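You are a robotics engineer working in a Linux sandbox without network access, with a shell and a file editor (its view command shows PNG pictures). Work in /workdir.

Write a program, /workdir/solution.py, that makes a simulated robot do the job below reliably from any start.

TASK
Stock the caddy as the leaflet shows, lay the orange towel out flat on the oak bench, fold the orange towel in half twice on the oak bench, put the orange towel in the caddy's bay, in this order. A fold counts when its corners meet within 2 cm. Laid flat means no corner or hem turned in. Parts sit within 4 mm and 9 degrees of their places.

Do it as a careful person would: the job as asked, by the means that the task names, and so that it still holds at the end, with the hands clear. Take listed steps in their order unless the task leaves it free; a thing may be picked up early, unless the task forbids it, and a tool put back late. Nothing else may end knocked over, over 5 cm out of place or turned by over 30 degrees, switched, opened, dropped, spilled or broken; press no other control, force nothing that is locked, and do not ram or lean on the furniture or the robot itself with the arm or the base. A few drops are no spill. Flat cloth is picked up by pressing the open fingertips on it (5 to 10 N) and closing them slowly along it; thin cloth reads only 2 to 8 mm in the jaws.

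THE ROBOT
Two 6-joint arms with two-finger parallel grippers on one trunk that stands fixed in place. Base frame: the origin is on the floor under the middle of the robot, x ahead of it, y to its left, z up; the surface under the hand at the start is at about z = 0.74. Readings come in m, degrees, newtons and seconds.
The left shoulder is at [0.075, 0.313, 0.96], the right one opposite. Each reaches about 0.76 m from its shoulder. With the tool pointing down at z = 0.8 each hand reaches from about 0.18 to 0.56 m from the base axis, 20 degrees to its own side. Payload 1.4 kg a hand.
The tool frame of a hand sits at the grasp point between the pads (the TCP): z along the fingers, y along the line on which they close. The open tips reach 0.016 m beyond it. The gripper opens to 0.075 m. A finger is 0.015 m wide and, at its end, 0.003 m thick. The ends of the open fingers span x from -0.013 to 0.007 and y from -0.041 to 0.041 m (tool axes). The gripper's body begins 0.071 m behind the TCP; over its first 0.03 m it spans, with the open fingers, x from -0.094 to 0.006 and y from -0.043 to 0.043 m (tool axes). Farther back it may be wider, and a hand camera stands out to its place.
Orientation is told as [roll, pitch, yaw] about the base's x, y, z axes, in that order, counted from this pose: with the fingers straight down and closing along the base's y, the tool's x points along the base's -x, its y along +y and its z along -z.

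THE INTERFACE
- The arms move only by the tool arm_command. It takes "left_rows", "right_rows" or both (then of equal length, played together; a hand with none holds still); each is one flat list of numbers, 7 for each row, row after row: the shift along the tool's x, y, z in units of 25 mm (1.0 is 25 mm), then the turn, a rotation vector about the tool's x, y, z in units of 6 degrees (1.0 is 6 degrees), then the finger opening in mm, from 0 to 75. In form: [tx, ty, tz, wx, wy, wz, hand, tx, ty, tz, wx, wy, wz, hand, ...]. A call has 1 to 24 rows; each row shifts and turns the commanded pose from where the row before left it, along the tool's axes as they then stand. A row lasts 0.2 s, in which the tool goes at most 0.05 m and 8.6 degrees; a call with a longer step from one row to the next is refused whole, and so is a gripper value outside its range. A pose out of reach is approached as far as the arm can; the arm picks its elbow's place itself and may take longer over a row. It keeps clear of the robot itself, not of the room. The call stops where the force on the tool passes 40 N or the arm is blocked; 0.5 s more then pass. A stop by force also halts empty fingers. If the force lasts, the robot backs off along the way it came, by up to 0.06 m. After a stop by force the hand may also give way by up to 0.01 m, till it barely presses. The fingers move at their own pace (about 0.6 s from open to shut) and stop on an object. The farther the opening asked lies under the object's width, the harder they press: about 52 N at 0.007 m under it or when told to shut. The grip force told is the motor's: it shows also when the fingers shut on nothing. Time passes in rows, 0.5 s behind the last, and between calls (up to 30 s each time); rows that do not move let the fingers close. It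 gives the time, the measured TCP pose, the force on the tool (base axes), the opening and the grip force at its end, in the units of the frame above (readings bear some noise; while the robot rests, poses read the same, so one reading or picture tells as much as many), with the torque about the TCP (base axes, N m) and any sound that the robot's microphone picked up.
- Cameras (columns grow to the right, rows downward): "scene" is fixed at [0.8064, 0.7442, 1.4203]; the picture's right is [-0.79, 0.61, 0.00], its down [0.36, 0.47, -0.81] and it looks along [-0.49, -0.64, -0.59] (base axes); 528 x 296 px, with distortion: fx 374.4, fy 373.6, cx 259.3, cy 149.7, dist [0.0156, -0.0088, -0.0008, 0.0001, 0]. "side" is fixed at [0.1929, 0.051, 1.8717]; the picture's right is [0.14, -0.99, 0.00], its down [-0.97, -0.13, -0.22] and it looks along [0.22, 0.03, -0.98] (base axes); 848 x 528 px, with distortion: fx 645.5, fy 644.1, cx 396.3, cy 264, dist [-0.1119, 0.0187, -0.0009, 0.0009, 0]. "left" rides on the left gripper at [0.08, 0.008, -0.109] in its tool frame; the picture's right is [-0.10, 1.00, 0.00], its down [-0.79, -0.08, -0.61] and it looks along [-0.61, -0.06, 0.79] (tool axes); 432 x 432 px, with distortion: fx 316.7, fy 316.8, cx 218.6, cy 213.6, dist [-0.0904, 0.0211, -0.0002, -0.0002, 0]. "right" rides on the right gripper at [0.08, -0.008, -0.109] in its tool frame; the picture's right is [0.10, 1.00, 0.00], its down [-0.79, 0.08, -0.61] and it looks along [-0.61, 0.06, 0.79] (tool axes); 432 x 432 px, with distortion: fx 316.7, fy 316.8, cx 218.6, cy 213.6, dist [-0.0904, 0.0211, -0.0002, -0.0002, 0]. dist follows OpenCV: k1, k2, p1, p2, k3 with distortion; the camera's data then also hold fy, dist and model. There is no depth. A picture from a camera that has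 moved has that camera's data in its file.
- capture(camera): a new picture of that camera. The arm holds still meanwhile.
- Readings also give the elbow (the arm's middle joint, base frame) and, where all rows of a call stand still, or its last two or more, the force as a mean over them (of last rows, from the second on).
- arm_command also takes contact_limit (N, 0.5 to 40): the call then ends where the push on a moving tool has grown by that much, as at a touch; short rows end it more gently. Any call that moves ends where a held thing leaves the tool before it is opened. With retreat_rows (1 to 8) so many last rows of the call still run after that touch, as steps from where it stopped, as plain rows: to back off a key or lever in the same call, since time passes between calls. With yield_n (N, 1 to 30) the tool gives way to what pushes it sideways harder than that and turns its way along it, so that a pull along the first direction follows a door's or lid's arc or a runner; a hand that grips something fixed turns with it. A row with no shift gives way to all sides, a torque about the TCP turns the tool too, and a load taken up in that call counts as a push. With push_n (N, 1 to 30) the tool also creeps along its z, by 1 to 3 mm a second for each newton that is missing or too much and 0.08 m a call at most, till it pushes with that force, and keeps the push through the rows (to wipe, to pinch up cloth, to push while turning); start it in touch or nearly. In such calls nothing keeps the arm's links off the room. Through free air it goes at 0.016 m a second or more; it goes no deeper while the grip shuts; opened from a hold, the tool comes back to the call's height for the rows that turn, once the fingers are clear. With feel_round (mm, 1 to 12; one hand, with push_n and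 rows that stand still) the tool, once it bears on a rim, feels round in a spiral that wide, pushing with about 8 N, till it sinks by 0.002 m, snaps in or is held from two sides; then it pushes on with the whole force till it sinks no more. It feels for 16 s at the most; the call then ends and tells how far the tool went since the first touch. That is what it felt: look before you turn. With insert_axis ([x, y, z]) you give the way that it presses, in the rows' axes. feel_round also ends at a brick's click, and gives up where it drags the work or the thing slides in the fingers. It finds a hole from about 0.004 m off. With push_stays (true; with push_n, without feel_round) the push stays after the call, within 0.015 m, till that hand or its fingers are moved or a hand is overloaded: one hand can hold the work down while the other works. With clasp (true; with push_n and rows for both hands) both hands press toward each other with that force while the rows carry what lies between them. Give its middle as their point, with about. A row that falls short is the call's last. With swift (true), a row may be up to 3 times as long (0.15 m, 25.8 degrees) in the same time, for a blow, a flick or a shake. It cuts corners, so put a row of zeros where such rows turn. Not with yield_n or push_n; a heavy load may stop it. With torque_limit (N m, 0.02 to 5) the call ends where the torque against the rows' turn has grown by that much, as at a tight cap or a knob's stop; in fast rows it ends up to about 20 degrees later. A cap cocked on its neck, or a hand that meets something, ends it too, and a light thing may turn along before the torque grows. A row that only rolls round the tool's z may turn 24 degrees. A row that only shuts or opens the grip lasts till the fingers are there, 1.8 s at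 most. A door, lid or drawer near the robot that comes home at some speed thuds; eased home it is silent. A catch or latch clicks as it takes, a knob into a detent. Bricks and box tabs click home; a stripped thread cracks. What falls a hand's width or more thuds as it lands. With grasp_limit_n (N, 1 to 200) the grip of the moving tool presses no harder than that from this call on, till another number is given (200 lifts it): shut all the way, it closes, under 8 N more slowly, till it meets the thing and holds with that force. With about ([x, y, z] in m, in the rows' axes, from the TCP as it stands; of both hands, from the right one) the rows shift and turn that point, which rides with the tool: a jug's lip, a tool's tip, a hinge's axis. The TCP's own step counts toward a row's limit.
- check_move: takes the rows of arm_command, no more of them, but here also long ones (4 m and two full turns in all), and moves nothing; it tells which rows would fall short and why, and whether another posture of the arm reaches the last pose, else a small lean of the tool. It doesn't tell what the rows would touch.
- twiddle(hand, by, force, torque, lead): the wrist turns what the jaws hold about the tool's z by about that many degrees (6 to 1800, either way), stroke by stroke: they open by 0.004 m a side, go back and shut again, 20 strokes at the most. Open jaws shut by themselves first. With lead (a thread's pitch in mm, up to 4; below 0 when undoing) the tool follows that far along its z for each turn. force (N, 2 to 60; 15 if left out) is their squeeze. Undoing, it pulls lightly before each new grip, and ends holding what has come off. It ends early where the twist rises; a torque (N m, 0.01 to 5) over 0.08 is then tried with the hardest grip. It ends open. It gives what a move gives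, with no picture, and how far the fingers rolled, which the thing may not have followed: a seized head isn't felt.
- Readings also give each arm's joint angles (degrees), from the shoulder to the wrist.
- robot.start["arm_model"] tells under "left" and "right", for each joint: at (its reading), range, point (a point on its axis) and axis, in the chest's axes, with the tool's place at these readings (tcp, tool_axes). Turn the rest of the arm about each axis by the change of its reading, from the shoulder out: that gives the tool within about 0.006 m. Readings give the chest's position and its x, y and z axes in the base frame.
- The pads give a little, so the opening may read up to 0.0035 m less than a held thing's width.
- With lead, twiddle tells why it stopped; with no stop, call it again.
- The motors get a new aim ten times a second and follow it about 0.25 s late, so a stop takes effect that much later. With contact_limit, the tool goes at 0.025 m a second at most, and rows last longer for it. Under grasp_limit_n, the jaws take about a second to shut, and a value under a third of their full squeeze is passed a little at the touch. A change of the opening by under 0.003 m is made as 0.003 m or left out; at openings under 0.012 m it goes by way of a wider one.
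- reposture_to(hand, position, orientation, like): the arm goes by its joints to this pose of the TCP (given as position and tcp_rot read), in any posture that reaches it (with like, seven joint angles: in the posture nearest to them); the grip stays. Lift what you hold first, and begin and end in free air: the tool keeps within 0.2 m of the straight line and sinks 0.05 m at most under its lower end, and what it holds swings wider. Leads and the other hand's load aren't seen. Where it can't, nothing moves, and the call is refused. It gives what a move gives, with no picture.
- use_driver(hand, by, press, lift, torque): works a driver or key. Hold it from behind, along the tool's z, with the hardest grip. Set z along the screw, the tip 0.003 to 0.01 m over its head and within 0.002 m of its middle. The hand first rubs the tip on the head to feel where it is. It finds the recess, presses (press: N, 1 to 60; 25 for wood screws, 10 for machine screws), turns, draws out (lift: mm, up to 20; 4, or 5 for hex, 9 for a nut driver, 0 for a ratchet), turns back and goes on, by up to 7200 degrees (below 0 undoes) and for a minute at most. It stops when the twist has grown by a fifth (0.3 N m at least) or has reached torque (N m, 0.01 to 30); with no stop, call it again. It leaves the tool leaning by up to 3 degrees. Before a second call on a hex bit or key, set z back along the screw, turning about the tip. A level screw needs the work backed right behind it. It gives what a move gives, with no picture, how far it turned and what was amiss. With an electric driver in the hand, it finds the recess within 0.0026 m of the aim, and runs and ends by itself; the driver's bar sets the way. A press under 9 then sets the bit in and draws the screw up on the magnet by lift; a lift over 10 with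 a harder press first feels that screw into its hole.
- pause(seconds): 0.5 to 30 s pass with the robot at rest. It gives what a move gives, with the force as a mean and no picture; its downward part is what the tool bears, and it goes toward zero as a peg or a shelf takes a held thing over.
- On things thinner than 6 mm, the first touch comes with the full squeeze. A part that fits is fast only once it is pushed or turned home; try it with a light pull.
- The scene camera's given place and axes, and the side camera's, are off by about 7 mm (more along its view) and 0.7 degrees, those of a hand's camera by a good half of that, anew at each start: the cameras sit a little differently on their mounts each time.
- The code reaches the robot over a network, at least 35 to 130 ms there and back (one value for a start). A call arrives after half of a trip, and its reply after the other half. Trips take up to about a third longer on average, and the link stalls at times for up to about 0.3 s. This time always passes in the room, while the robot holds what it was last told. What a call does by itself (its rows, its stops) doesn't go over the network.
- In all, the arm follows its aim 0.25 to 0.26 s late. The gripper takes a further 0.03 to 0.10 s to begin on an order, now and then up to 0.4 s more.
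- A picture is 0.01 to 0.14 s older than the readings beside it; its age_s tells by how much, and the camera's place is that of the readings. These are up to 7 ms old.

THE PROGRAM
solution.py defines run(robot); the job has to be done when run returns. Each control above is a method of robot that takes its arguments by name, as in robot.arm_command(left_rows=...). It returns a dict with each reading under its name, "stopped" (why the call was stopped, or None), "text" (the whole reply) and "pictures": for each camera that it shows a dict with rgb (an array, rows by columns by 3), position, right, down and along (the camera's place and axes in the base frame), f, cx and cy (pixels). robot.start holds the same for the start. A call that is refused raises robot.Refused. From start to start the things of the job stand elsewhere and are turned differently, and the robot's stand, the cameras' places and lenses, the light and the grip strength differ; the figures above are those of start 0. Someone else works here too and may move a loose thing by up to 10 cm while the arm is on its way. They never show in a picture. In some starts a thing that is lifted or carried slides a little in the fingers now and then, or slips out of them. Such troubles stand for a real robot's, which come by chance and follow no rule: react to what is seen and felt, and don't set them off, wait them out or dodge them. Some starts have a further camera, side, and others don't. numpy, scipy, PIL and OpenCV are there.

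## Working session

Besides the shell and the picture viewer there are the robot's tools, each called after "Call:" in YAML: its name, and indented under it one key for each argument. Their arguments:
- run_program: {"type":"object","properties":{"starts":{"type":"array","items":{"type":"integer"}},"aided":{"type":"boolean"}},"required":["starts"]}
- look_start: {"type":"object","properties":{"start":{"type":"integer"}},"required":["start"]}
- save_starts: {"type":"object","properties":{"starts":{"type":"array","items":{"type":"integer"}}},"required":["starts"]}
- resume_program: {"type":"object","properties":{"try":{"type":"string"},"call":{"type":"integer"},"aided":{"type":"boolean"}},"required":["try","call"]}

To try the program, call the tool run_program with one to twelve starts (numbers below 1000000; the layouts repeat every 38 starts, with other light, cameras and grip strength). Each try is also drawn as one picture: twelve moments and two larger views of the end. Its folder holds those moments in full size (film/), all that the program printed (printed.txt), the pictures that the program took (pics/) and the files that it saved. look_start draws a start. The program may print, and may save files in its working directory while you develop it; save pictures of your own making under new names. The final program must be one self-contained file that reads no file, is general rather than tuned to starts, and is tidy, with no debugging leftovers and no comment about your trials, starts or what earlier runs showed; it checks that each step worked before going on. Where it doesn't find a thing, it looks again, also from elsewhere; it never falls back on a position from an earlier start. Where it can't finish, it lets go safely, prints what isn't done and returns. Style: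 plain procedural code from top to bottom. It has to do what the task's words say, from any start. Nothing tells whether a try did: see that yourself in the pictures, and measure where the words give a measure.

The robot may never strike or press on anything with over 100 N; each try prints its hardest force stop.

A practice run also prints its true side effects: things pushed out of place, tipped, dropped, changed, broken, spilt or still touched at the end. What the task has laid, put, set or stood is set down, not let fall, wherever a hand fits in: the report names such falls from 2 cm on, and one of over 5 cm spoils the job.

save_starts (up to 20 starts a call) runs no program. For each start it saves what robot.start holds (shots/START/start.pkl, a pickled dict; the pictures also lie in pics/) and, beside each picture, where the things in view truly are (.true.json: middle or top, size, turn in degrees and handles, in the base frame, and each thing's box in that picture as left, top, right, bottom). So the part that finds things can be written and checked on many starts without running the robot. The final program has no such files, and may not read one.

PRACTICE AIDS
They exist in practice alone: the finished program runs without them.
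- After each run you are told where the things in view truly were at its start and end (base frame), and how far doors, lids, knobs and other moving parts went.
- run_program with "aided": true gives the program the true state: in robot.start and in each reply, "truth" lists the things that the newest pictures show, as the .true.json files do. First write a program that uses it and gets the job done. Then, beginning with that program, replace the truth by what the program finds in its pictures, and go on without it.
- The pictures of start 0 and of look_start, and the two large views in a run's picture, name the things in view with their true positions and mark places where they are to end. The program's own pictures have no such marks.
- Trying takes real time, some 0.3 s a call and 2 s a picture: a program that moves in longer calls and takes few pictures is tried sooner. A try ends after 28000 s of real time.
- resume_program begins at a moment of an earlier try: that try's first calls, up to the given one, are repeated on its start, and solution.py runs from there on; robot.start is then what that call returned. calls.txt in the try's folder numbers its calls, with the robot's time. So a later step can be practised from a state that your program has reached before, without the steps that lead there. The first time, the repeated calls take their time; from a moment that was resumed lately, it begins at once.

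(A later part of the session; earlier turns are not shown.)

```bash
cd /workdir; sed -n 200,344p src/move.py; cat t55.py mk.sh
```

```text
def outside(a, b):
    """Distance from a body, given the distances beyond two of its faces that meet squarely."""
    return np.hypot(np.maximum(a, 0), np.maximum(b, 0)) + np.minimum(np.maximum(a, b), 0)


def gap_to_supply(thing, points):
    own = (points - thing["at"]) @ thing["axes"]
    out = np.hypot(own[:, 0], own[:, 1])
    return np.min([outside(out - r, np.maximum(own[:, 2] - top, -own[:, 2])) for top, r in ENVELOPES[thing["name"]]], axis=0)


def gap_to_box(thing, half, top, points):
    own = np.abs((points - thing["at"]) @ thing["axes"])
    return outside(outside(own[:, 0] - half[0], own[:, 1] - half[1]), points[:, 2] - top)


def gaps(points, without=()):
    """Distance of each point from all that stands about, but for what is named in without."""
    found = [points[:, 1] - WALL_Y, outside(points[:, 0] - 0.14, points[:, 2] - 0.93)]
    if "bench" not in without:
        found.append(points[:, 2] - BENCH_Z)
    for name, thing in state["things"].items():
        if name in without:
            continue
        if name in PROFILES:
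            found.append(gap_to_supply(thing, points))
        elif name == "leaflet":
            x, y, z = ((points - thing["at"]) @ thing["axes"]).T
            face = np.max([z * math.cos(LEAFLET_SLOPE) - x * math.sin(LEAFLET_SLOPE), z - LEAFLET_TOP, x - 0.22], axis=0)
            found.append(outside(face, np.abs(y) - LEAFLET_HALF) - 0.006)
        elif name == "caddy":
            in_bay = np.min(BAY_HALF - np.abs(((points - thing["at"]) @ thing["axes"])[:, :2] - BAY_MIDDLE[:2]), axis=1)
            found.append(np.maximum(gap_to_box(thing, CADDY_HALF, CADDY_TOP, points), np.minimum(in_bay, points[:, 2] - CADDY_FLOOR)))
        else:
            half, top = (TRAY_HALF, TRAY_TOP) if name == "tray" else (thing["half"], thing["top"])
            found.append(gap_to_box(thing, half, top, points))
    return np.min(found, axis=0)


def arm_parts(hand, pose, q):
    """The elbow, the wrist, and the way of the link beyond the wrist."""
    out = heading(q[0])
    upper, link = (math.sin(a) * out + math.cos(a) * UP for a in np.radians([q[1], q[1] + q[2] + q[3]]))
    return ARM_BASE[hand] + SHOULDER_OUT * out + UPPER_ARM * upper, pose[0] - pose[1] @ WRIST_TO_TCP - WRIST_LINK * link, link


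def arm_balls(hand, q):
    """The forearm, the wrist's motors and the gripper as a few balls, rows of place and radius."""
    p, R = pose_for(hand, q)
    elbow, wrist, link = arm_parts(hand, (p, R), q)
    hinge = cross(link, heading(q[0] + 90))
    arm = [[*(elbow + part * (wrist - elbow)), 0.035] for part in (0, 0.25, 0.5, 0.75)]
    arm += [[*(wrist + along * link + out * hinge), r] for along, out, r in ((0, 0, 0.055), (0.037, 0.06, 0.035), (0.074, 0.006, 0.036), (0.074, 0.066, 0.038))]
    return np.vstack([arm, np.column_stack([p + HAND_BALLS[:, :3] @ R.T, HAND_BALLS[:, 3]])])


def apart(a, b):
    """The distance between two sets of balls."""
    return float((np.linalg.norm(a[:, None, :3] - b[:, :3], axis=2) - a[:, None, 3] - b[:, 3]).min())


def clearance(hand, pose, opening, held=None, without=(), q=None):
    """The least distance of the hand, its forearm and what it holds from anything else."""
    p, R = pose
    balls = np.vstack(gripper_balls(round(opening * 1000)) + ((supply_balls(held),) if held else ()))
    elbow, wrist, _ = arm_parts(hand, pose, joints_for(hand, p, R) if q is None else q)
    points = np.vstack([p + balls[:, :3] @ R.T, wrist + np.linspace(0, 0.8, 5)[:, None] * (elbow - wrist)])
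    camera = points[len(balls) - (len(supply_balls(held)) if held else 0) - 1]
    own_arm = np.linalg.norm((camera - ARM_BASE[hand])[:2]) - 0.085
    return min(float((gaps(points, without) - np.append(balls[:, 3], [0.045] * 5)).min()), own_arm)


def within_reach(hand, pose):
    return min(joint_margin(read_joints(hand, *pose)), joints_for(hand, *pose)[2] - JOINT_LOW[2] + 6)


def raised(hand, pose, z):
    """The pose at height z or above, drawn toward the arm as far as its reach needs."""
    p = np.array([pose[0][0], pose[0][1], max(z, pose[0][2])])
    for _ in range(12):
        if z <= pose[0][2] or within_reach(hand, (p, pose[1])) > 0:
            break
        p = p + 0.015 * unit((ARM_BASE[hand] - p) * [1, 1, 0])
    return p, pose[1]


def travel(hand, goal, without=()):
    """Takes the hand to the goal by the lowest way that keeps clear of everything."""
    start, held = tool_now(hand), state["held"][hand]
    opening, step = max(width_now(hand), state["grip"][hand] / 1000.0), 0.028 if held else 0.04
    ends = [(pose[0], clearance(hand, pose, opening, held, without)) for pose in (start, goal)]
    best, other = None, arm_balls(OTHER[hand], joints_now(OTHER[hand]))
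    for lift in np.arange(0, 0.25, 0.03):
        z = min(start[0][2], goal[0][2]) + lift
        up, over = raised(hand, start, z), raised(hand, goal, z)
        first, second = read_joints(hand, *up), read_joints(hand, *over)
        path = straight(hand, start, up, 0.02) + [first] if z > start[0][2] + 0.005 else []
        path += by_joints(hand, first, second, step)
        path += [second] + straight(hand, over, goal, 0.02) if z > goal[0][2] + 0.005 else [read_joints(hand, *goal)]
        spare = 1.0
        for q in by_halves(path):
            pose = true_pose(hand, q)
            need = min([0.025] + [gap + 0.25 * np.linalg.norm(pose[0] - p) for p, gap in ends]) - 0.003
            spare = min(spare, clearance(hand, pose, opening, held, without, q) - need, (joint_margin(q) + 3) / 500, apart(arm_balls(hand, q), other) - 0.008)
        if best is None or spare > best[0]:
            best = spare, path
        if spare >= 0:
            break
    log('travel', hand[0], round(lift, 2), round(best[0], 3), np.round([e[1] for e in ends], 3))  #dev
    return command({hand: best[1]})


def by_halves(path):
    return path + [(a + b) / 2 for a, b in zip(path, path[1:])]


def park(hand):
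    side = np.sign(ARM_BASE[hand][1])
    if side * tool_now(hand)[0][1] < 0.36 or tool_now(hand)[0][2] < 0.93:
        travel(hand, (np.array([0.29, side * 0.39, 0.97]), tool_axes(side * 15, 0)))


def lookout(hand, target, turn, tilt, distance):
    """A clear pose from which the hand's camera sees the target, near the wanted turn from the arm's way, tilt and distance."""
    place, _ = mount_of(hand)
    yaw, best = bearing(target - ARM_BASE[hand]), None
    options = [(abs(more) + 0.7 * abs(lean) + 200 * farther + 40 * (1 - part), more, lean, farther, part) for more in (0, 10, 20, 30, 40)
               for lean in (0, -12, 12) for farther in (0, 0.04, 0.09, 0.15) for part in (1.0, 0.5)]
    for _, more, lean, farther, part in sorted(options):
        R = tool_axes(yaw + part * turn, tilt + more, lean)
        pose = target - R @ (place + (distance + farther) * unit([-0.38, -0.04 * np.sign(place[1]), 0.92])), R
        if within_reach(hand, pose) > 2 and clearance(hand, pose, state["grip"][hand] / 1000.0, state["held"][hand]) > state["berth"]:
            best = pose
            break
    return best


def look_at(hand, target, turn=0, tilt=0, distance=0.28):
    pose = lookout(hand, np.asarray(target, float), turn, tilt, distance)
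    if pose is None:
        return None
    travel(hand, pose)
    return look(hand)
exec(open('t38.py').read().split('\nif __name__')[0])
exec(open('src/job.py').read())
import pickle
SL=[];OUT=[]
def snap(*a): pass
def mark(n): pass
def extra(): return ''
def keep(*a): pass
def log(*a):
    if a[0]=='station':
        if 'stow' in OUT[-1] and a[2]['r'][2]>.95: OUT.append(' stow:%d,%d,%d'%(a[2]['r'][2]*1000,*a[2]['r'][3:5]))
        SL.append(a[1])
        if a[1]<-2 and os.environ.get('V'): print('   ',OUT[-1],*a[1:])
    if a[0]=='fold1' and a[1]<0 and os.environ.get('V'): print('   ',a)
    if a[0] in('fold1',): OUT.append(' f1 %d'%round(a[1]))
    if a[0]=='fold2': OUT.append(' f2 '+'/'.join('%d'%round(p[0]) for p in a[2]))
    if a[0]=='stow': OUT.append(' stow %d yaw%d t%d/%d way%d'%(round(a[2]),a[3][3],a[3][4],a[5][4],bearing(a[4])))
    if a[0]=='travel' and state['held']['right']: OUT.append(' lift%d'%(a[2]*100))
    if a[0]=='travel' and a[3]<-0.004: OUT.append(' TR%s%d'%(a[1],a[3]*1000))
    if a[0] in('PUT DOWN','PINCH FAILED','draw out'): OUT.append(' '+a[0])
def fake(middle,ahead,half):
    span=np.arange(-0.32,0.32,FINE); P=np.stack(np.broadcast_arrays(middle[0]+span[:,None],middle[1]+span[None,:],CLOTH_Z),-1)
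    m=((np.abs((P-middle)@ahead)<half[0]+.002)&(np.abs((P-middle)@cross(UP,ahead))<half[1]+.002)).astype(np.float32)
    g=globals(); old={k:g[k] for k in('project','sample','colour_mask','dark_lines')}
    g.update(project=lambda *a:0,sample=lambda im,p:im,colour_mask=lambda *a:m,dark_lines=lambda v:m*0)
    c=cloth_map([{'clear':m*0+1}],middle); g.update(old); return c
class Robot:
    def __init__(s):
        s.pose={h:(np.array([.29,SIDES[h]*.39,.97]),tool_axes(0)) for h in OTHER}; s.w={h:.075 for h in OTHER}; s.t=0; s.shut=.004; s.calls=0
    def reply(s):
        r={'stopped':None,'time':s.t,'text':''}
        for h,(p,R) in s.pose.items():
            p=p+max(0,.7415-true_pose(h,joints_for(h,p,R))[0][2]+.016)*UP
            r.update({h+'_position':p,h+'_tcp_rot':Rotation.from_matrix(R@TOOL_DOWN.T).as_euler('xyz',degrees=True),h+'_grip_width':s.w[h],h+'_contact_force':[0,0,0]})
        return r
    def arm_command(s,grasp_limit_n=None,**k):
        assert len({len(v) for v in k.values()})==1
        for name,rows in k.items():
            h=name[:-5]; rows=np.reshape(rows,(-1,7)); assert len(rows)<=24 and np.isfinite(rows).all()
            for r in rows:
                assert np.linalg.norm(r[:3])<=2 and np.linalg.norm(r[3:6])*6<=8.6 and 0<=r[6]<=75,r
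                p,R=s.pose[h]; s.pose[h]=p+R@r[:3]*.025,R@rot(np.radians(r[3:6]*6)); s.w[h]=max(s.shut,r[6]/1000)
        s.t+=len(rows)*.2+.7; s.calls+=1; return s.reply()
LAG=LAG*0
look=lambda h:None
edge_shift=lambda *a:0
see_tray=lambda:True
def slide_tray(g): state['things']['tray']['at']=g
def layout(): return S
def part(name):
    for h in OTHER: park(h)
    OUT.append('%s/%d'%(name,round(min(SL))) if SL else name); SL.clear()
for S in map(int,sys.argv[1:]):
    setup(S); t0=time.time(); del state['things']['towel']; OUT.clear()
    R=state['robot']=Robot(); state.update(reply=R.reply(),loose={h:np.zeros(6) for h in OTHER},way={h:np.zeros(6) for h in OTHER},held={h:None for h in OTHER},grip={h:75. for h in OTHER}); state['aim']={h:read_pose(h) for h in OTHER}
    middle,ahead=make_room()
    OUT.append('%2d f%.2f (%.3f %5.2f %3d)'%(S,state['front'],*middle[:2],bearing(ahead)))
    c=fake(middle,ahead,(.155,.155)); note_towel(middle,ahead)
    for held in (None,ahead)*(not os.environ.get('Q')):
        holds,way=plan_laying(c,15,held,[],ahead); hang_and_lay(pinch(holds,.05,8,np.zeros(3),THINNEST),way,middle,ahead,.05); part(' lay%d'%bearing(way))
    OUT.append(' %d'%(1000*(slope_to(middle,-ahead)[0]-slope_to(middle,-ahead)[-1])[0]))
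    if not os.environ.get('Q'): fold_once(c,0); part('')
    c=fake(middle-.0775*ahead,ahead,(.0775,.155)); R.shut=.008; fold_again(c,0); part('')
    c=fake(middle-.0775*ahead-.0775*cross(UP,ahead),ahead,(.0775,.0775)); R.shut=.016; stow(c,0); part('')
    if S%4==0 and not os.environ.get('Q'):
        draw_out(c,45,middle,.05,.008); part(''); put_down(['left','right'])
    print(''.join(OUT),'%.0fs'%(time.time()-t0),flush=True)
cat src/kin.py src/cam.py src/see.py prof.py src/see2.py src/cal.py src/bench.py src/move.py src/survey.py src/stock.py $(ls src/towel.py 2>/dev/null) ${1:-src/job.py} src/dev.py > solution.py; python -m py_compile solution.py
```

```bash
cd /workdir && cat src/towel.py | sed -n 1,400p
```

```text
# ---------------------------------------------------------------- seeing the towel

SIDE = 0.31
FINE = 0.002
CLOTH_Z = BENCH_Z + 0.003


def dark_lines(view):
    """How much darker each pixel is than what lies to both sides of it, as at a crease or a loose edge."""
    shade = np.log(cv2.GaussianBlur(view["colour"][..., :2].sum(-1), (0, 0), 1.0) + 20)
    return cv2.morphologyEx(shade, cv2.MORPH_BLACKHAT, cv2.getStructuringElement(cv2.MORPH_ELLIPSE, (11, 11)))


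def cloth_map(views, middle, z=CLOTH_Z):
    """The towel as seen from above on a fine grid: how deep inside it each cell lies, its creases, and its outline, anticlockwise.

    A view that is at odds with the others is left out."""
    span = np.arange(-0.32, 0.32, FINE)
    points = np.stack(np.broadcast_arrays(middle[0] + span[:, None], middle[1] + span[None, :], z), -1)
    layers = np.array([[sample(image, pixels) for image in (view["clear"], colour_mask(view, "orange"), dark_lines(view))] for view in views for pixels in [project(view, points)]])
    clear, orange, dark = np.moveaxis(layers * (layers[:, :1] > 0.99), 1, 0)
    odds = (clear * np.abs(orange - orange.sum(0) / np.maximum(clear.sum(0), 1))).sum((1, 2)) * FINE ** 2
    log('odds', odds.round(4))  #dev
    clear, orange, dark = (layer[odds < 0.003 + 1.6 * np.median(odds)] for layer in (clear, orange, dark))
    origin, seen, share = points[0, 0], clear.sum(0), orange.sum(0) / np.maximum(clear.sum(0), 1)
    labels, count = ndimage.label(ndimage.binary_closing(ndimage.binary_opening(share > 0.5, iterations=2), iterations=2))
    if not count or np.bincount(labels.ravel())[1:].max() * FINE ** 2 < 0.004:
        return None
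    mask = ndimage.binary_erosion(ndimage.binary_fill_holes(labels == 1 + np.argmax(np.bincount(labels.ravel())[1:])))
    cells = max(cv2.findContours(mask.T.astype(np.uint8), cv2.RETR_EXTERNAL, cv2.CHAIN_APPROX_NONE)[0], key=len)[::-1, 0]
    ring = ndimage.gaussian_filter1d(cells * FINE, 1.0, axis=0, mode="wrap")
    run = np.concatenate([[0], np.cumsum(np.linalg.norm(np.roll(ring, -1, 0) - ring, axis=1))])
    outline = np.column_stack([np.interp(np.arange(0, run[-1], FINE), run[:-1], ring[:, k], period=run[-1]) for k in (0, 1)])
    return {"origin": origin, "creases": (dark > 0.06).sum(0) >= 2, "outline": origin + np.pad(outline, ((0, 0), (0, 1))), "area": mask.sum() * FINE ** 2,
            "depth": FINE * (ndimage.distance_transform_edt(mask) - ndimage.distance_transform_edt(~mask)).astype(np.float32),
            "middle": origin + np.append(np.argwhere(mask).mean(0) * FINE, 0), "unseen": int((ndimage.binary_dilation(mask, iterations=3) & ~mask & (seen == 0)).sum())}


def depth_in(cloth, points):
    """How far inside the towel's outline the points lie."""
    return sample(cloth["depth"] + 1, (np.asarray(points) - cloth["origin"])[..., 1::-1] / FINE) - 1


def corners_of(cloth, reach=0.026):
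    """The sharp corners of the outline: place, angle, and the ways along the two edges."""
    outline, k = cloth["outline"], round(reach / FINE)
    after, before = np.roll(outline, -k, 0) - outline, np.roll(outline, k, 0) - outline
    angle = np.degrees(np.arctan2(np.cross(after, before)[:, 2], (after * before).sum(1))) % 360
    sharpest = np.nonzero((angle == ndimage.minimum_filter1d(angle, 2 * k + 1, mode="wrap")) & (angle < 135))[0]
    return [{"at": outline[i] - 0.002 * unit(after[i] + before[i]), "angle": angle[i], "index": i} for i in sharpest]


def whole_hems(cloth):
    """The stretches of the outline that are straight, as long as a side and end in corners: how far each is from that, and its ends, anticlockwise."""
    corners, hems = corners_of(cloth), []
    for a in corners:
        for b in corners:
            chord = b["at"] - a["at"]
            if abs(np.linalg.norm(chord) - SIDE) < 0.025 and max(a["angle"], b["angle"]) < 122:
                between = np.roll(cloth["outline"], -a["index"], 0)[:(b["index"] - a["index"]) % len(cloth["outline"])]
                bend = np.abs((between - a["at"]) @ cross(UP, unit(chord))).max()
                if bend < 0.025:
                    hems.append((150 * abs(np.linalg.norm(chord) - SIDE + 0.005) + 80 * bend + 0.04 * (abs(a["angle"] - 95) + abs(b["angle"] - 95)), a["at"], b["at"]))
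    return hems


def box_of(cloth):
    """The four corners, anticlockwise, of the straight sides that best fit the outline."""
    outline = cloth["outline"]
    box = np.pad(cv2.boxPoints(cv2.minAreaRect((outline[:, :2] * 1000).astype(np.float32))) / 1000.0, ((0, 0), (0, 1))) + outline[0, 2] * UP
    box = box[np.argsort([bearing(corner - box.mean(0)) for corner in box])]
    normals, offsets = [], []
    for a, b in zip(box, np.roll(box, -1, 0)):
        along, inward = ((outline - a) @ np.column_stack([unit(b - a), cross(UP, unit(b - a))])).T
        own = (np.abs(along / np.linalg.norm(b - a) - 0.5) < 0.4) & (inward < 0.3 * np.linalg.norm(box - np.roll(box, 1, 0), axis=1).min())
        slope, start = np.polyfit(along[own], inward[own], 1) if own.sum() > 5 else (0.0, 0.0)
        normals.append(cross(UP, unit(b - a)) - slope * unit(b - a))
        offsets.append(normals[-1] @ a + start)
    return np.array([np.linalg.solve([normals[k - 1], normals[k], UP], [offsets[k - 1], offsets[k], outline[0, 2]]) for k in range(4)])


def shows_as(cloth, least, most):
    """Whether the towel fills a box whose short and long sides lie between these lengths."""
    box = box_of(cloth)
    sides = np.linalg.norm(box - np.roll(box, 1, 0), axis=1).reshape(2, 2)
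    sides = sides[:, np.argsort(sides.sum(0))]
    log('shape', np.round(box[:, :2], 3).tolist(), (sides.T * 1000).round().tolist(), depth_in(cloth, box).round(3), round(cloth['area'] / sides.mean(0).prod(), 3))  #dev
    return (sides > least).all() and (sides < most).all() and cloth["area"] > 0.97 * sides.mean(0).prod() and depth_in(cloth, box).min() > -0.013


def creased(cloth, depth):
    """Whether a crease or a loose edge shows farther inside the outline than this."""
    log('creases', [int((cloth["creases"] & (cloth["depth"] > d)).sum()) for d in (0.008, 0.012, 0.016, 0.02, 0.03)])  #dev
    return (cloth["creases"] & (cloth["depth"] > depth)).sum() > 12


def is_flat(cloth):
    """Whether the towel shows as its whole square, with no corner or hem turned in."""
    return shows_as(cloth, SIDE - 0.017, SIDE + 0.016) and not creased(cloth, 0.01)


def note_towel(middle, way=heading(0), half=(SIDE / 2, SIDE / 2), height=0.05):
    state["things"]["towel"] = {"name": "towel", "at": np.array([*middle[:2], BENCH_Z]), "axes": rot(UP * math.radians(bearing(way))), "half": np.array(half), "top": BENCH_Z + height}


def see_towel(z=CLOTH_Z):
    """Both hands look down on the towel in turn. Where it isn't, they look over the bench for it."""
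    for attempt in range(3):
        views, middle = [], state["things"].get("towel", {}).get("at")
        for hand in OTHER if middle is not None else ():
            park(OTHER[hand])
            state["grip"][hand] = 75.0
            for shift, tilt in ((-0.08, -15), (0.05, -5)):
                views.append(look_at(hand, middle + [shift, 0, 0], -0.6 * bearing(middle - ARM_BASE[hand]), tilt, 0.38))
        park("right")
        cloth = cloth_map([view for view in views if view], middle, z) if any(views) else None
        if cloth:
            box = box_of(cloth)
            note_towel(box.mean(0), box[1] - box[0], np.linalg.norm(box[1:3] - box[:2], axis=1) / 2)
            CLOTHS.append(cloth); log('cloth', round(cloth['area'] / SIDE ** 2, 3), cloth['unseen'], cloth['middle'].round(3)); snap('seen', ('side',) * ('side' in state['robot'].start['pictures']) or ('scene',))  #dev
            if cloth["unseen"] < 10 or (attempt and np.linalg.norm(box.mean(0) - middle) < 0.03):
                return cloth
        else:
            park("left")
            note_heap(look_over(OUTLOOKS))
    return cloth


def edge_shift(view, start, end, outward):
    """How far outward of this line the view shows the towel's edge, or 0 if it doesn't show it."""
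    steps = np.arange(-0.04, 0.04, 0.001)
    pixels = project(view, np.linspace(start, end, 16)[:, None] + steps[:, None] * outward)
    clear, orange = sample(view["clear"], pixels) > 0.99, sample(colour_mask(view, "orange"), pixels) > 0.5
    inside, beyond = (ndimage.minimum_filter1d(clear & part, 7, axis=1) for part in (orange, ~orange))
    found = np.array([steps[4 + np.argmax(row)] + 0.0005 for row in inside[:, :-8] & beyond[:, 8:] if row.any()])
    agreeing = max((found[np.abs(found - shift) < 0.003] for shift in found), key=len, default=[])
    log('edge', len(found), len(agreeing), np.round(np.mean(agreeing), 4) if len(agreeing) else '')  #dev
    return float(np.mean(agreeing)) if len(agreeing) >= 4 else 0.0


# ---------------------------------------------------------------- handling cloth
# A hold is where the fingertips touch the cloth and how the hand is turned: x, y, z, yaw, tilt and lean.
# The tilt keeps both fingertips level; the lean raises the left one.

TIP = np.array([0.005, 0.0, 0.016])
RACK_ENDS = np.array([[x, y, -0.12] for x in (-0.094, 0.006) for y in (-0.1, 0.1)])
LOW_TILTS, HIGH_TILTS = range(-12, 43, 6), range(-11, 71, 9)
GOOD = 6.0
THINNEST = 0.0016
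SIDES = {"left": 1, "right": -1}


def hold_pose(hold):
    R = rot(heading(hold[3]) * math.radians(hold[5])) @ tool_axes(hold[3], hold[4])
    return hold[:3] - R @ TIP, R


def hold_now(hand):
    p, R = tool_now(hand)
    yaw, lean, back = Rotation.from_matrix(R @ TOOL_DOWN.T).as_euler("ZXY", degrees=True)
    return np.array([*(p + R @ TIP), yaw, -back, lean])


def shifted(hold, shift):
    return hold + np.pad(shift, (0, 3))


def above(hold, height):
    return shifted(hold, height * UP)


def lead(stations, step=0.02, **options):
    """Leads the hands together through the stations, each of which gives a hold for every hand."""
    stations = [{hand: hold_now(hand) for hand in stations[0]}] + list(stations)
    paths = {hand: [] for hand in stations[0]}
    for a, b in zip(stations, stations[1:]):
        count = max(steps_between(hold_pose(a[hand]), hold_pose(b[hand]), step) for hand in paths)
        for hand in paths:
            paths[hand] += [read_joints(hand, *hold_pose(hold)) for hold in np.linspace(a[hand], b[hand], count + 1)[1:]]
    return command(paths, **options)


def ease(hand, hold, opening=0.04):
    """The merit of a hold: the degrees that the joints have left there, or 1 for each 3 mm of clearance."""
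    p, R = hold_pose(hold)
    reach, to_trunk = within_reach(hand, (p, R)), outside(*((p + RACK_ENDS @ R.T)[:, ::2] - [0.12, 0.87]).T).min()
    return min(reach, min(clearance(hand, (p, R), opening, None, ("towel", "bench")), to_trunk) / 0.003 - 2, GOOD) if reach > -8 else reach


def best_of(candidates, merits):
    """The first of the candidates whose least merit is the highest, after that merit."""
    best = -math.inf, None
    for candidate in candidates:
        least = GOOD
        for merit in merits(candidate):
            least = min(least, merit)
            if least <= best[0] + 0.1:
                break
        else:
            best = least, candidate
        if best[0] >= GOOD:
            break
    return best


def hold_options(hand, places, tilt, tilts, opening=0.04):
    """Holds at these places, rows of cost, point, yaw and lean, with each tilt: their merits and the holds, the best first."""
    options = [(min(merit, 4 * merit) - cost - 0.04 * abs(hold[4] - tilt), hold) for cost, point, yaw, lean in places
               for hold in (np.array([*point, yaw, t, lean]) for t in tilts) for merit in [ease(hand, hold, opening)]]
    return sorted(options, key=lambda option: -option[0])[:40]


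def best_station(options):
    """The holds, one from each hand's options, that suit best and keep the arms apart, after their merit."""
    if len(options) == 1:
        return next((choices[0][0], {hand: choices[0][1]}) for hand, choices in options.items())
    left, right = ([(merit, hold, arm_balls(hand, read_joints(hand, *hold_pose(hold)))) for merit, hold in options[hand]] for hand in OTHER)
    merit, a, b = max(((min(a[0], b[0]) + 0.5 * max(a[0], b[0]) + 1000 * min(apart(a[2], b[2]) - 0.022, 0), a[1], b[1]) for a in left for b in right), key=lambda choice: choice[0])
    return merit / 1.5, {"left": a, "right": b}


def station(wishes, twists=(0, -12, 12, -28, 28), leans=(1.0, 0.6, 0.3, 0.0)):
    """The holds nearest to the wished ones that the hands can take, at the same points."""
    tilts = LOW_TILTS if min(wish[2] for wish in wishes.values()) < 0.8 else HIGH_TILTS
    merit, holds = best_station({hand: hold_options(hand, [(0.1 * abs(twist) + 0.08 * abs(lean - wish[5]), wish[:3], wish[3] + twist, lean)
                                                           for twist in twists for lean in {part * wish[5] for part in leans}], wish[4], tilts) for hand, wish in wishes.items()})
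    log('station', round(merit, 1), {h[0]: np.round(v, 3).tolist() for h, v in holds.items()})  #dev
    return holds


def pinch_places(cloth, corner, yaw, opening, margin):
    """For yaws about this one, the place nearest to the corner that has both open fingertips on the cloth."""
    span = np.arange(-0.08, 0.081, 0.002)
    points, places = corner + np.stack(np.meshgrid(span, span, [0.0]), -1).reshape(-1, 3), []
    for turn in range(-165, 166, 15):
        tips = [points + s * (opening / 2 + 0.002) * heading(yaw + turn + 90) + a * heading(yaw + turn) for s in (-1, 1) for a in (-0.002, 0.004)]
        far = np.linalg.norm(points - corner, axis=1) + (np.min([depth_in(cloth, tip) for tip in tips], axis=0) < margin)
        places.append((0.05 * abs(turn) + 150 * max(0.0, far.min() - 0.5 * opening - 1.5 * margin), points[np.argmin(far)], yaw + turn, 0.0))
    return places


def bear_on(hand, hold, force):
    """Lowers the fingers in small steps till they rest, and bears on them."""
    for _ in range(8):
        gap = hold_now(hand)[2] - hold[2]
        if gap < 0.001 or (nudge(hand, min(gap, 0.004))[2] > -0.0008 and gap < 0.003):
            break
    for push in (2.0, force):
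        for _ in range(4):
            if press(hand, TIP, push)[2] > -0.0012:
                break
    log('pressed', hand, np.round((hold_now(hand) - hold) * [1000, 1000, 1000, 1, 1, 1], 1), state['reply'][hand + '_contact_force'], extra())  #dev


def touch_down(hand, hold, opening, force):
    """Sets the open fingers on the cloth. False if the hand doesn't get there."""
    state["grip"][hand], hover = 1000 * opening, min(hold[2] - BENCH_Z, 0.007) + 0.007
    travel(hand, hold_pose(above(hold, hover + 0.022)), ("towel",))
    lead([{hand: above(hold, hover + 0.004)}], 0.008)
    settle(hand, hold_pose(above(hold, hover))[0], 0.0015)
    if np.linalg.norm((hold_now(hand) - above(hold, hover))[:3]) > 0.018:
        return False
    bear_on(hand, hold, force)
    return True


def closing_way(hold, way):
    """The level line along which the fingers close, pointing more or less that way."""
    return heading(hold[3] + 90) * np.sign(heading(hold[3] + 90) @ way)


def close_on(holds, force, inward):
    """Closes the fingers slowly along the cloth; those on the inward side, if there is one, stay where they are."""
    for _ in range(3):
        rows, count = {}, int(max(width_now(hand) for hand in holds) / 0.004) + 1
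        for hand, hold in holds.items():
            (p, R), width = state["aim"][hand], width_now(hand)
            shift = width / 2 * closing_way(hold, inward)
            state["aim"][hand], state["grip"][hand] = (p + shift, R), 0.0
            rows[hand] = [[*(shift @ R / count / 0.025), 0, 0, 0, 1000 * w] for w in np.linspace(width, 0, count + 1)[1:]] + [STILL + [0.0]] * 2
        if not play(rows, grasp_limit_n=200):
            break
        for hand in holds:
            state["grip"][hand] = 1000 * width_now(hand)
            press(hand, TIP, force)
    for hand in holds: log('closed', hand, np.round((hold_now(hand) - holds[hand]) * [1000, 1000, 1000, 1, 1, 1], 1), state['reply'][hand + '_contact_force'], width_now(hand), extra())  #dev


def has_cloth(hands, least):
    return all(width_now(hand) > least for hand in hands)


def release(ways, opening, stroke=0.0, onward=np.zeros(3)):
    """Opens the fingers bit by bit while the hands right themselves; of each pair only the one that is ahead along the hand's way moves.

    The other then strokes flat what they held, along that way and onward, and the hands go up."""
    holds = {hand: hold_now(hand) for hand in ways}
    ways = {hand: closing_way(holds[hand], way) for hand, way in ways.items()}
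    stations = [{hand: shifted(hold, part * (opening - width_now(hand)) / 2 * ways[hand]) * [1, 1, 1, 1, 1, (1 - part) ** 2] for hand, hold in holds.items()}
                for part in np.linspace(0, 1, 9)[1:]]
    lead(stations, touching=True, opening=opening)
    snap('opened', ('scene',))  #dev
    stroked = {hand: shifted(hold, stroke * (unit(ways[hand] + onward) + 0.2 * UP)) for hand, hold in stations[-1].items()}
    if stroke:
        lead([stroked], 0.006, touching=True)
    lead([{hand: above(hold, 0.025) for hand, hold in stroked.items()}, station({hand: above(hold, 0.06) for hand, hold in stations[-1].items()}, (0,))], 0.012)


def pinch(holds, opening, force, inward, least):
    """Presses the open fingers on the cloth, closes them along it and lifts a little. Lets go again if the jaws hold too little.

    Gives the holds with the fingers shut where the inner one stood, at the height at which each hand has felt the cloth."""
    if all(touch_down(hand, hold, opening, force) for hand, hold in holds.items()):
        for hand in holds: look(hand)  #dev
        felt = {hand: np.array([*(hold_now(hand) + np.pad(opening / 2 * closing_way(hold, inward), (0, 3)))[:2],
                                CLOTH_Z + np.clip(hold_now(hand)[2] - hold[2], -0.004, 0.003), *hold[3:]]) for hand, hold in holds.items()}
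        close_on(holds, force, inward)
        lead([{hand: np.array([*hold_now(hand)[:2], hold[2] + 0.01, *hold[3:]]) for hand, hold in holds.items()}], 0.004)
        if has_cloth(holds, least):
            return felt
    log('PINCH FAILED', [width_now(hand) for hand in holds])  #dev
    release({hand: -inward for hand in holds}, opening)
    return None


def carry(stations, least, step=0.015):
    """Leads the hands through the stations with the cloth. False if they lose it or don't get there."""
    for _ in range(3):
        if not lead(stations, step, touching=True) or not has_cloth(stations[0], least):
            break
        away = [sum(np.linalg.norm((hold_now(hand) - hold)[:3]) for hand, hold in holds.items()) for holds in stations]
        stations = stations[min(int(np.argmin(away)) + 1, len(stations) - 1):]
    return has_cloth(stations[0], least) and all(np.linalg.norm((hold_now(hand) - hold)[:3]) < 0.04 for hand, hold in stations[-1].items())


def put_down(hands):
    """Lowers the hands, and what cloth they still hold, to the nearest free part of the bench, and lets go there."""
    log('PUT DOWN', [width_now(hand) for hand in hands])  #dev
    here = {hand: hold_now(hand) for hand in hands}
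    shifts = sorted((np.array([x, y, 0]) for x in np.arange(-0.2, 0.21, 0.02) for y in np.arange(-0.5, 0.51, 0.02)), key=np.linalg.norm)
    places = {hand: np.array([*hold[:2], CLOTH_Z + 0.025]) for hand, hold in here.items()}
    shift = next((shift for shift in shifts for points in [shift + list(places.values())]
                  if gaps(points, ("towel", "bench")).min() > 0.06 and points[:, 0].min() > max(state["front"] + 0.04, 0.27)), shifts[0])
    if any(width_now(hand) > THINNEST for hand in hands):
        carry([station({hand: shifted(hold, shift) for hand, hold in here.items()}),
               station({hand: np.array([*(places[hand] + shift), hold[3], 10, 0]) for hand, hold in here.items()})], -1)
    release({hand: np.zeros(3) for hand in hands}, 0.05)


# ---------------------------------------------------------------- making room

def patch_points(middle, ahead):
    span = np.linspace(-SIDE / 2, SIDE / 2, 11)
    return middle + np.array([[a, b] for a in span for b in span if max(abs(a), abs(b)) > SIDE / 2 - 0.001]) @ [ahead, cross(UP, ahead)]


def best_patch():
    """The best patch of the bench for the spread towel: its merit, its middle and the way that its far hem faces."""
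    def merits(patch):
        _, middle, ahead = patch
        yield GOOD - 25 * max(0.0, middle[1] - 0.08) - 40 * max(0.0, -0.03 - middle[1])
        for without, more in ((("leaflet",), 0.0), ((), 0.008)):
            room = gaps(patch_points(middle, ahead), ("bench", "towel") + without).min() + more
            yield min(room / 0.004, (room - 0.01) / 0.0005)
        for hand, side in (("right", -1), ("left", 1)):
            holds = [np.array([*(middle + (SIDE / 2 - 0.012) * ahead + side * (SIDE / 2 - inset) * cross(UP, ahead)), bearing(ahead) - side * yaw, tilt, 0])
                     for inset in (0.025, 0.055) for yaw, tilt in ((60, 18), (60, 30), (45, 24), (45, 30), (45, 36))]
            yield best_of(holds, lambda hold: [3 + ease(hand, hold)])[0]

    liked = max(state["front"] + 0.018, 0.27)
    patches = [(abs(y) + 0.006 * abs(turn) + 3 * abs(near - liked), np.array([near + SIDE / 2 * (1 + math.sin(math.radians(abs(turn)))), y, CLOTH_Z]), heading(turn))
               for turn in (0, -6, 6, -12, 12) for near in liked + np.arange(-0.035, 0.03, 0.007) if near > state["front"] + 0.008 for y in np.arange(-0.1, 0.2, 0.008)]
    merit, (_, middle, ahead) = best_of(sorted(patches, key=lambda patch: patch[0]), merits)
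    return merit, middle, ahead


def see_tray():
    """Finds the tray anew."""
    park("right")
    for distance in (0.33, 0.42):
        at = state["things"]["tray"]["at"]
        views = [view for turn in (-25, 25) for view in [look_at("left", at, turn, -5, distance)] if view]
        tray = views and find_tray(views, at)
        log('tray', tray and (tray['at'].round(3), round(bearing(tray['axes'][:, 0])), round(tray['score'], 2)), TRUTH.get(NM['tray'], {}).get('centre'), TRUTH.get(NM['tray'], {}).get('yaw'))  #dev
        if tray:
            state["things"]["tray"] = dict(tray, name="tray")
            return True
    return False


def slide_tray(goal):
    """The left hand takes the empty tray by the middle of a long wall and slides it to the goal."""
    for _ in range(3):
        tray = state["things"].pop("tray")
        shift, across = goal - tray["at"], tray["axes"][:, 1] * np.sign(tray["axes"][1, 1])
        wall = tray["at"] + (TRAY_HALF[1] - 0.003) * across + 0.007 * UP
        hold = best_of([np.array([*wall, bearing(across) - 90, tilt, 0]) for tilt in sorted(LOW_TILTS, key=abs)], lambda hold: (ease("left", hold), ease("left", shifted(hold, shift))))[1]
        state["things"]["tray"], state["grip"]["left"] = tray, 40.0
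```

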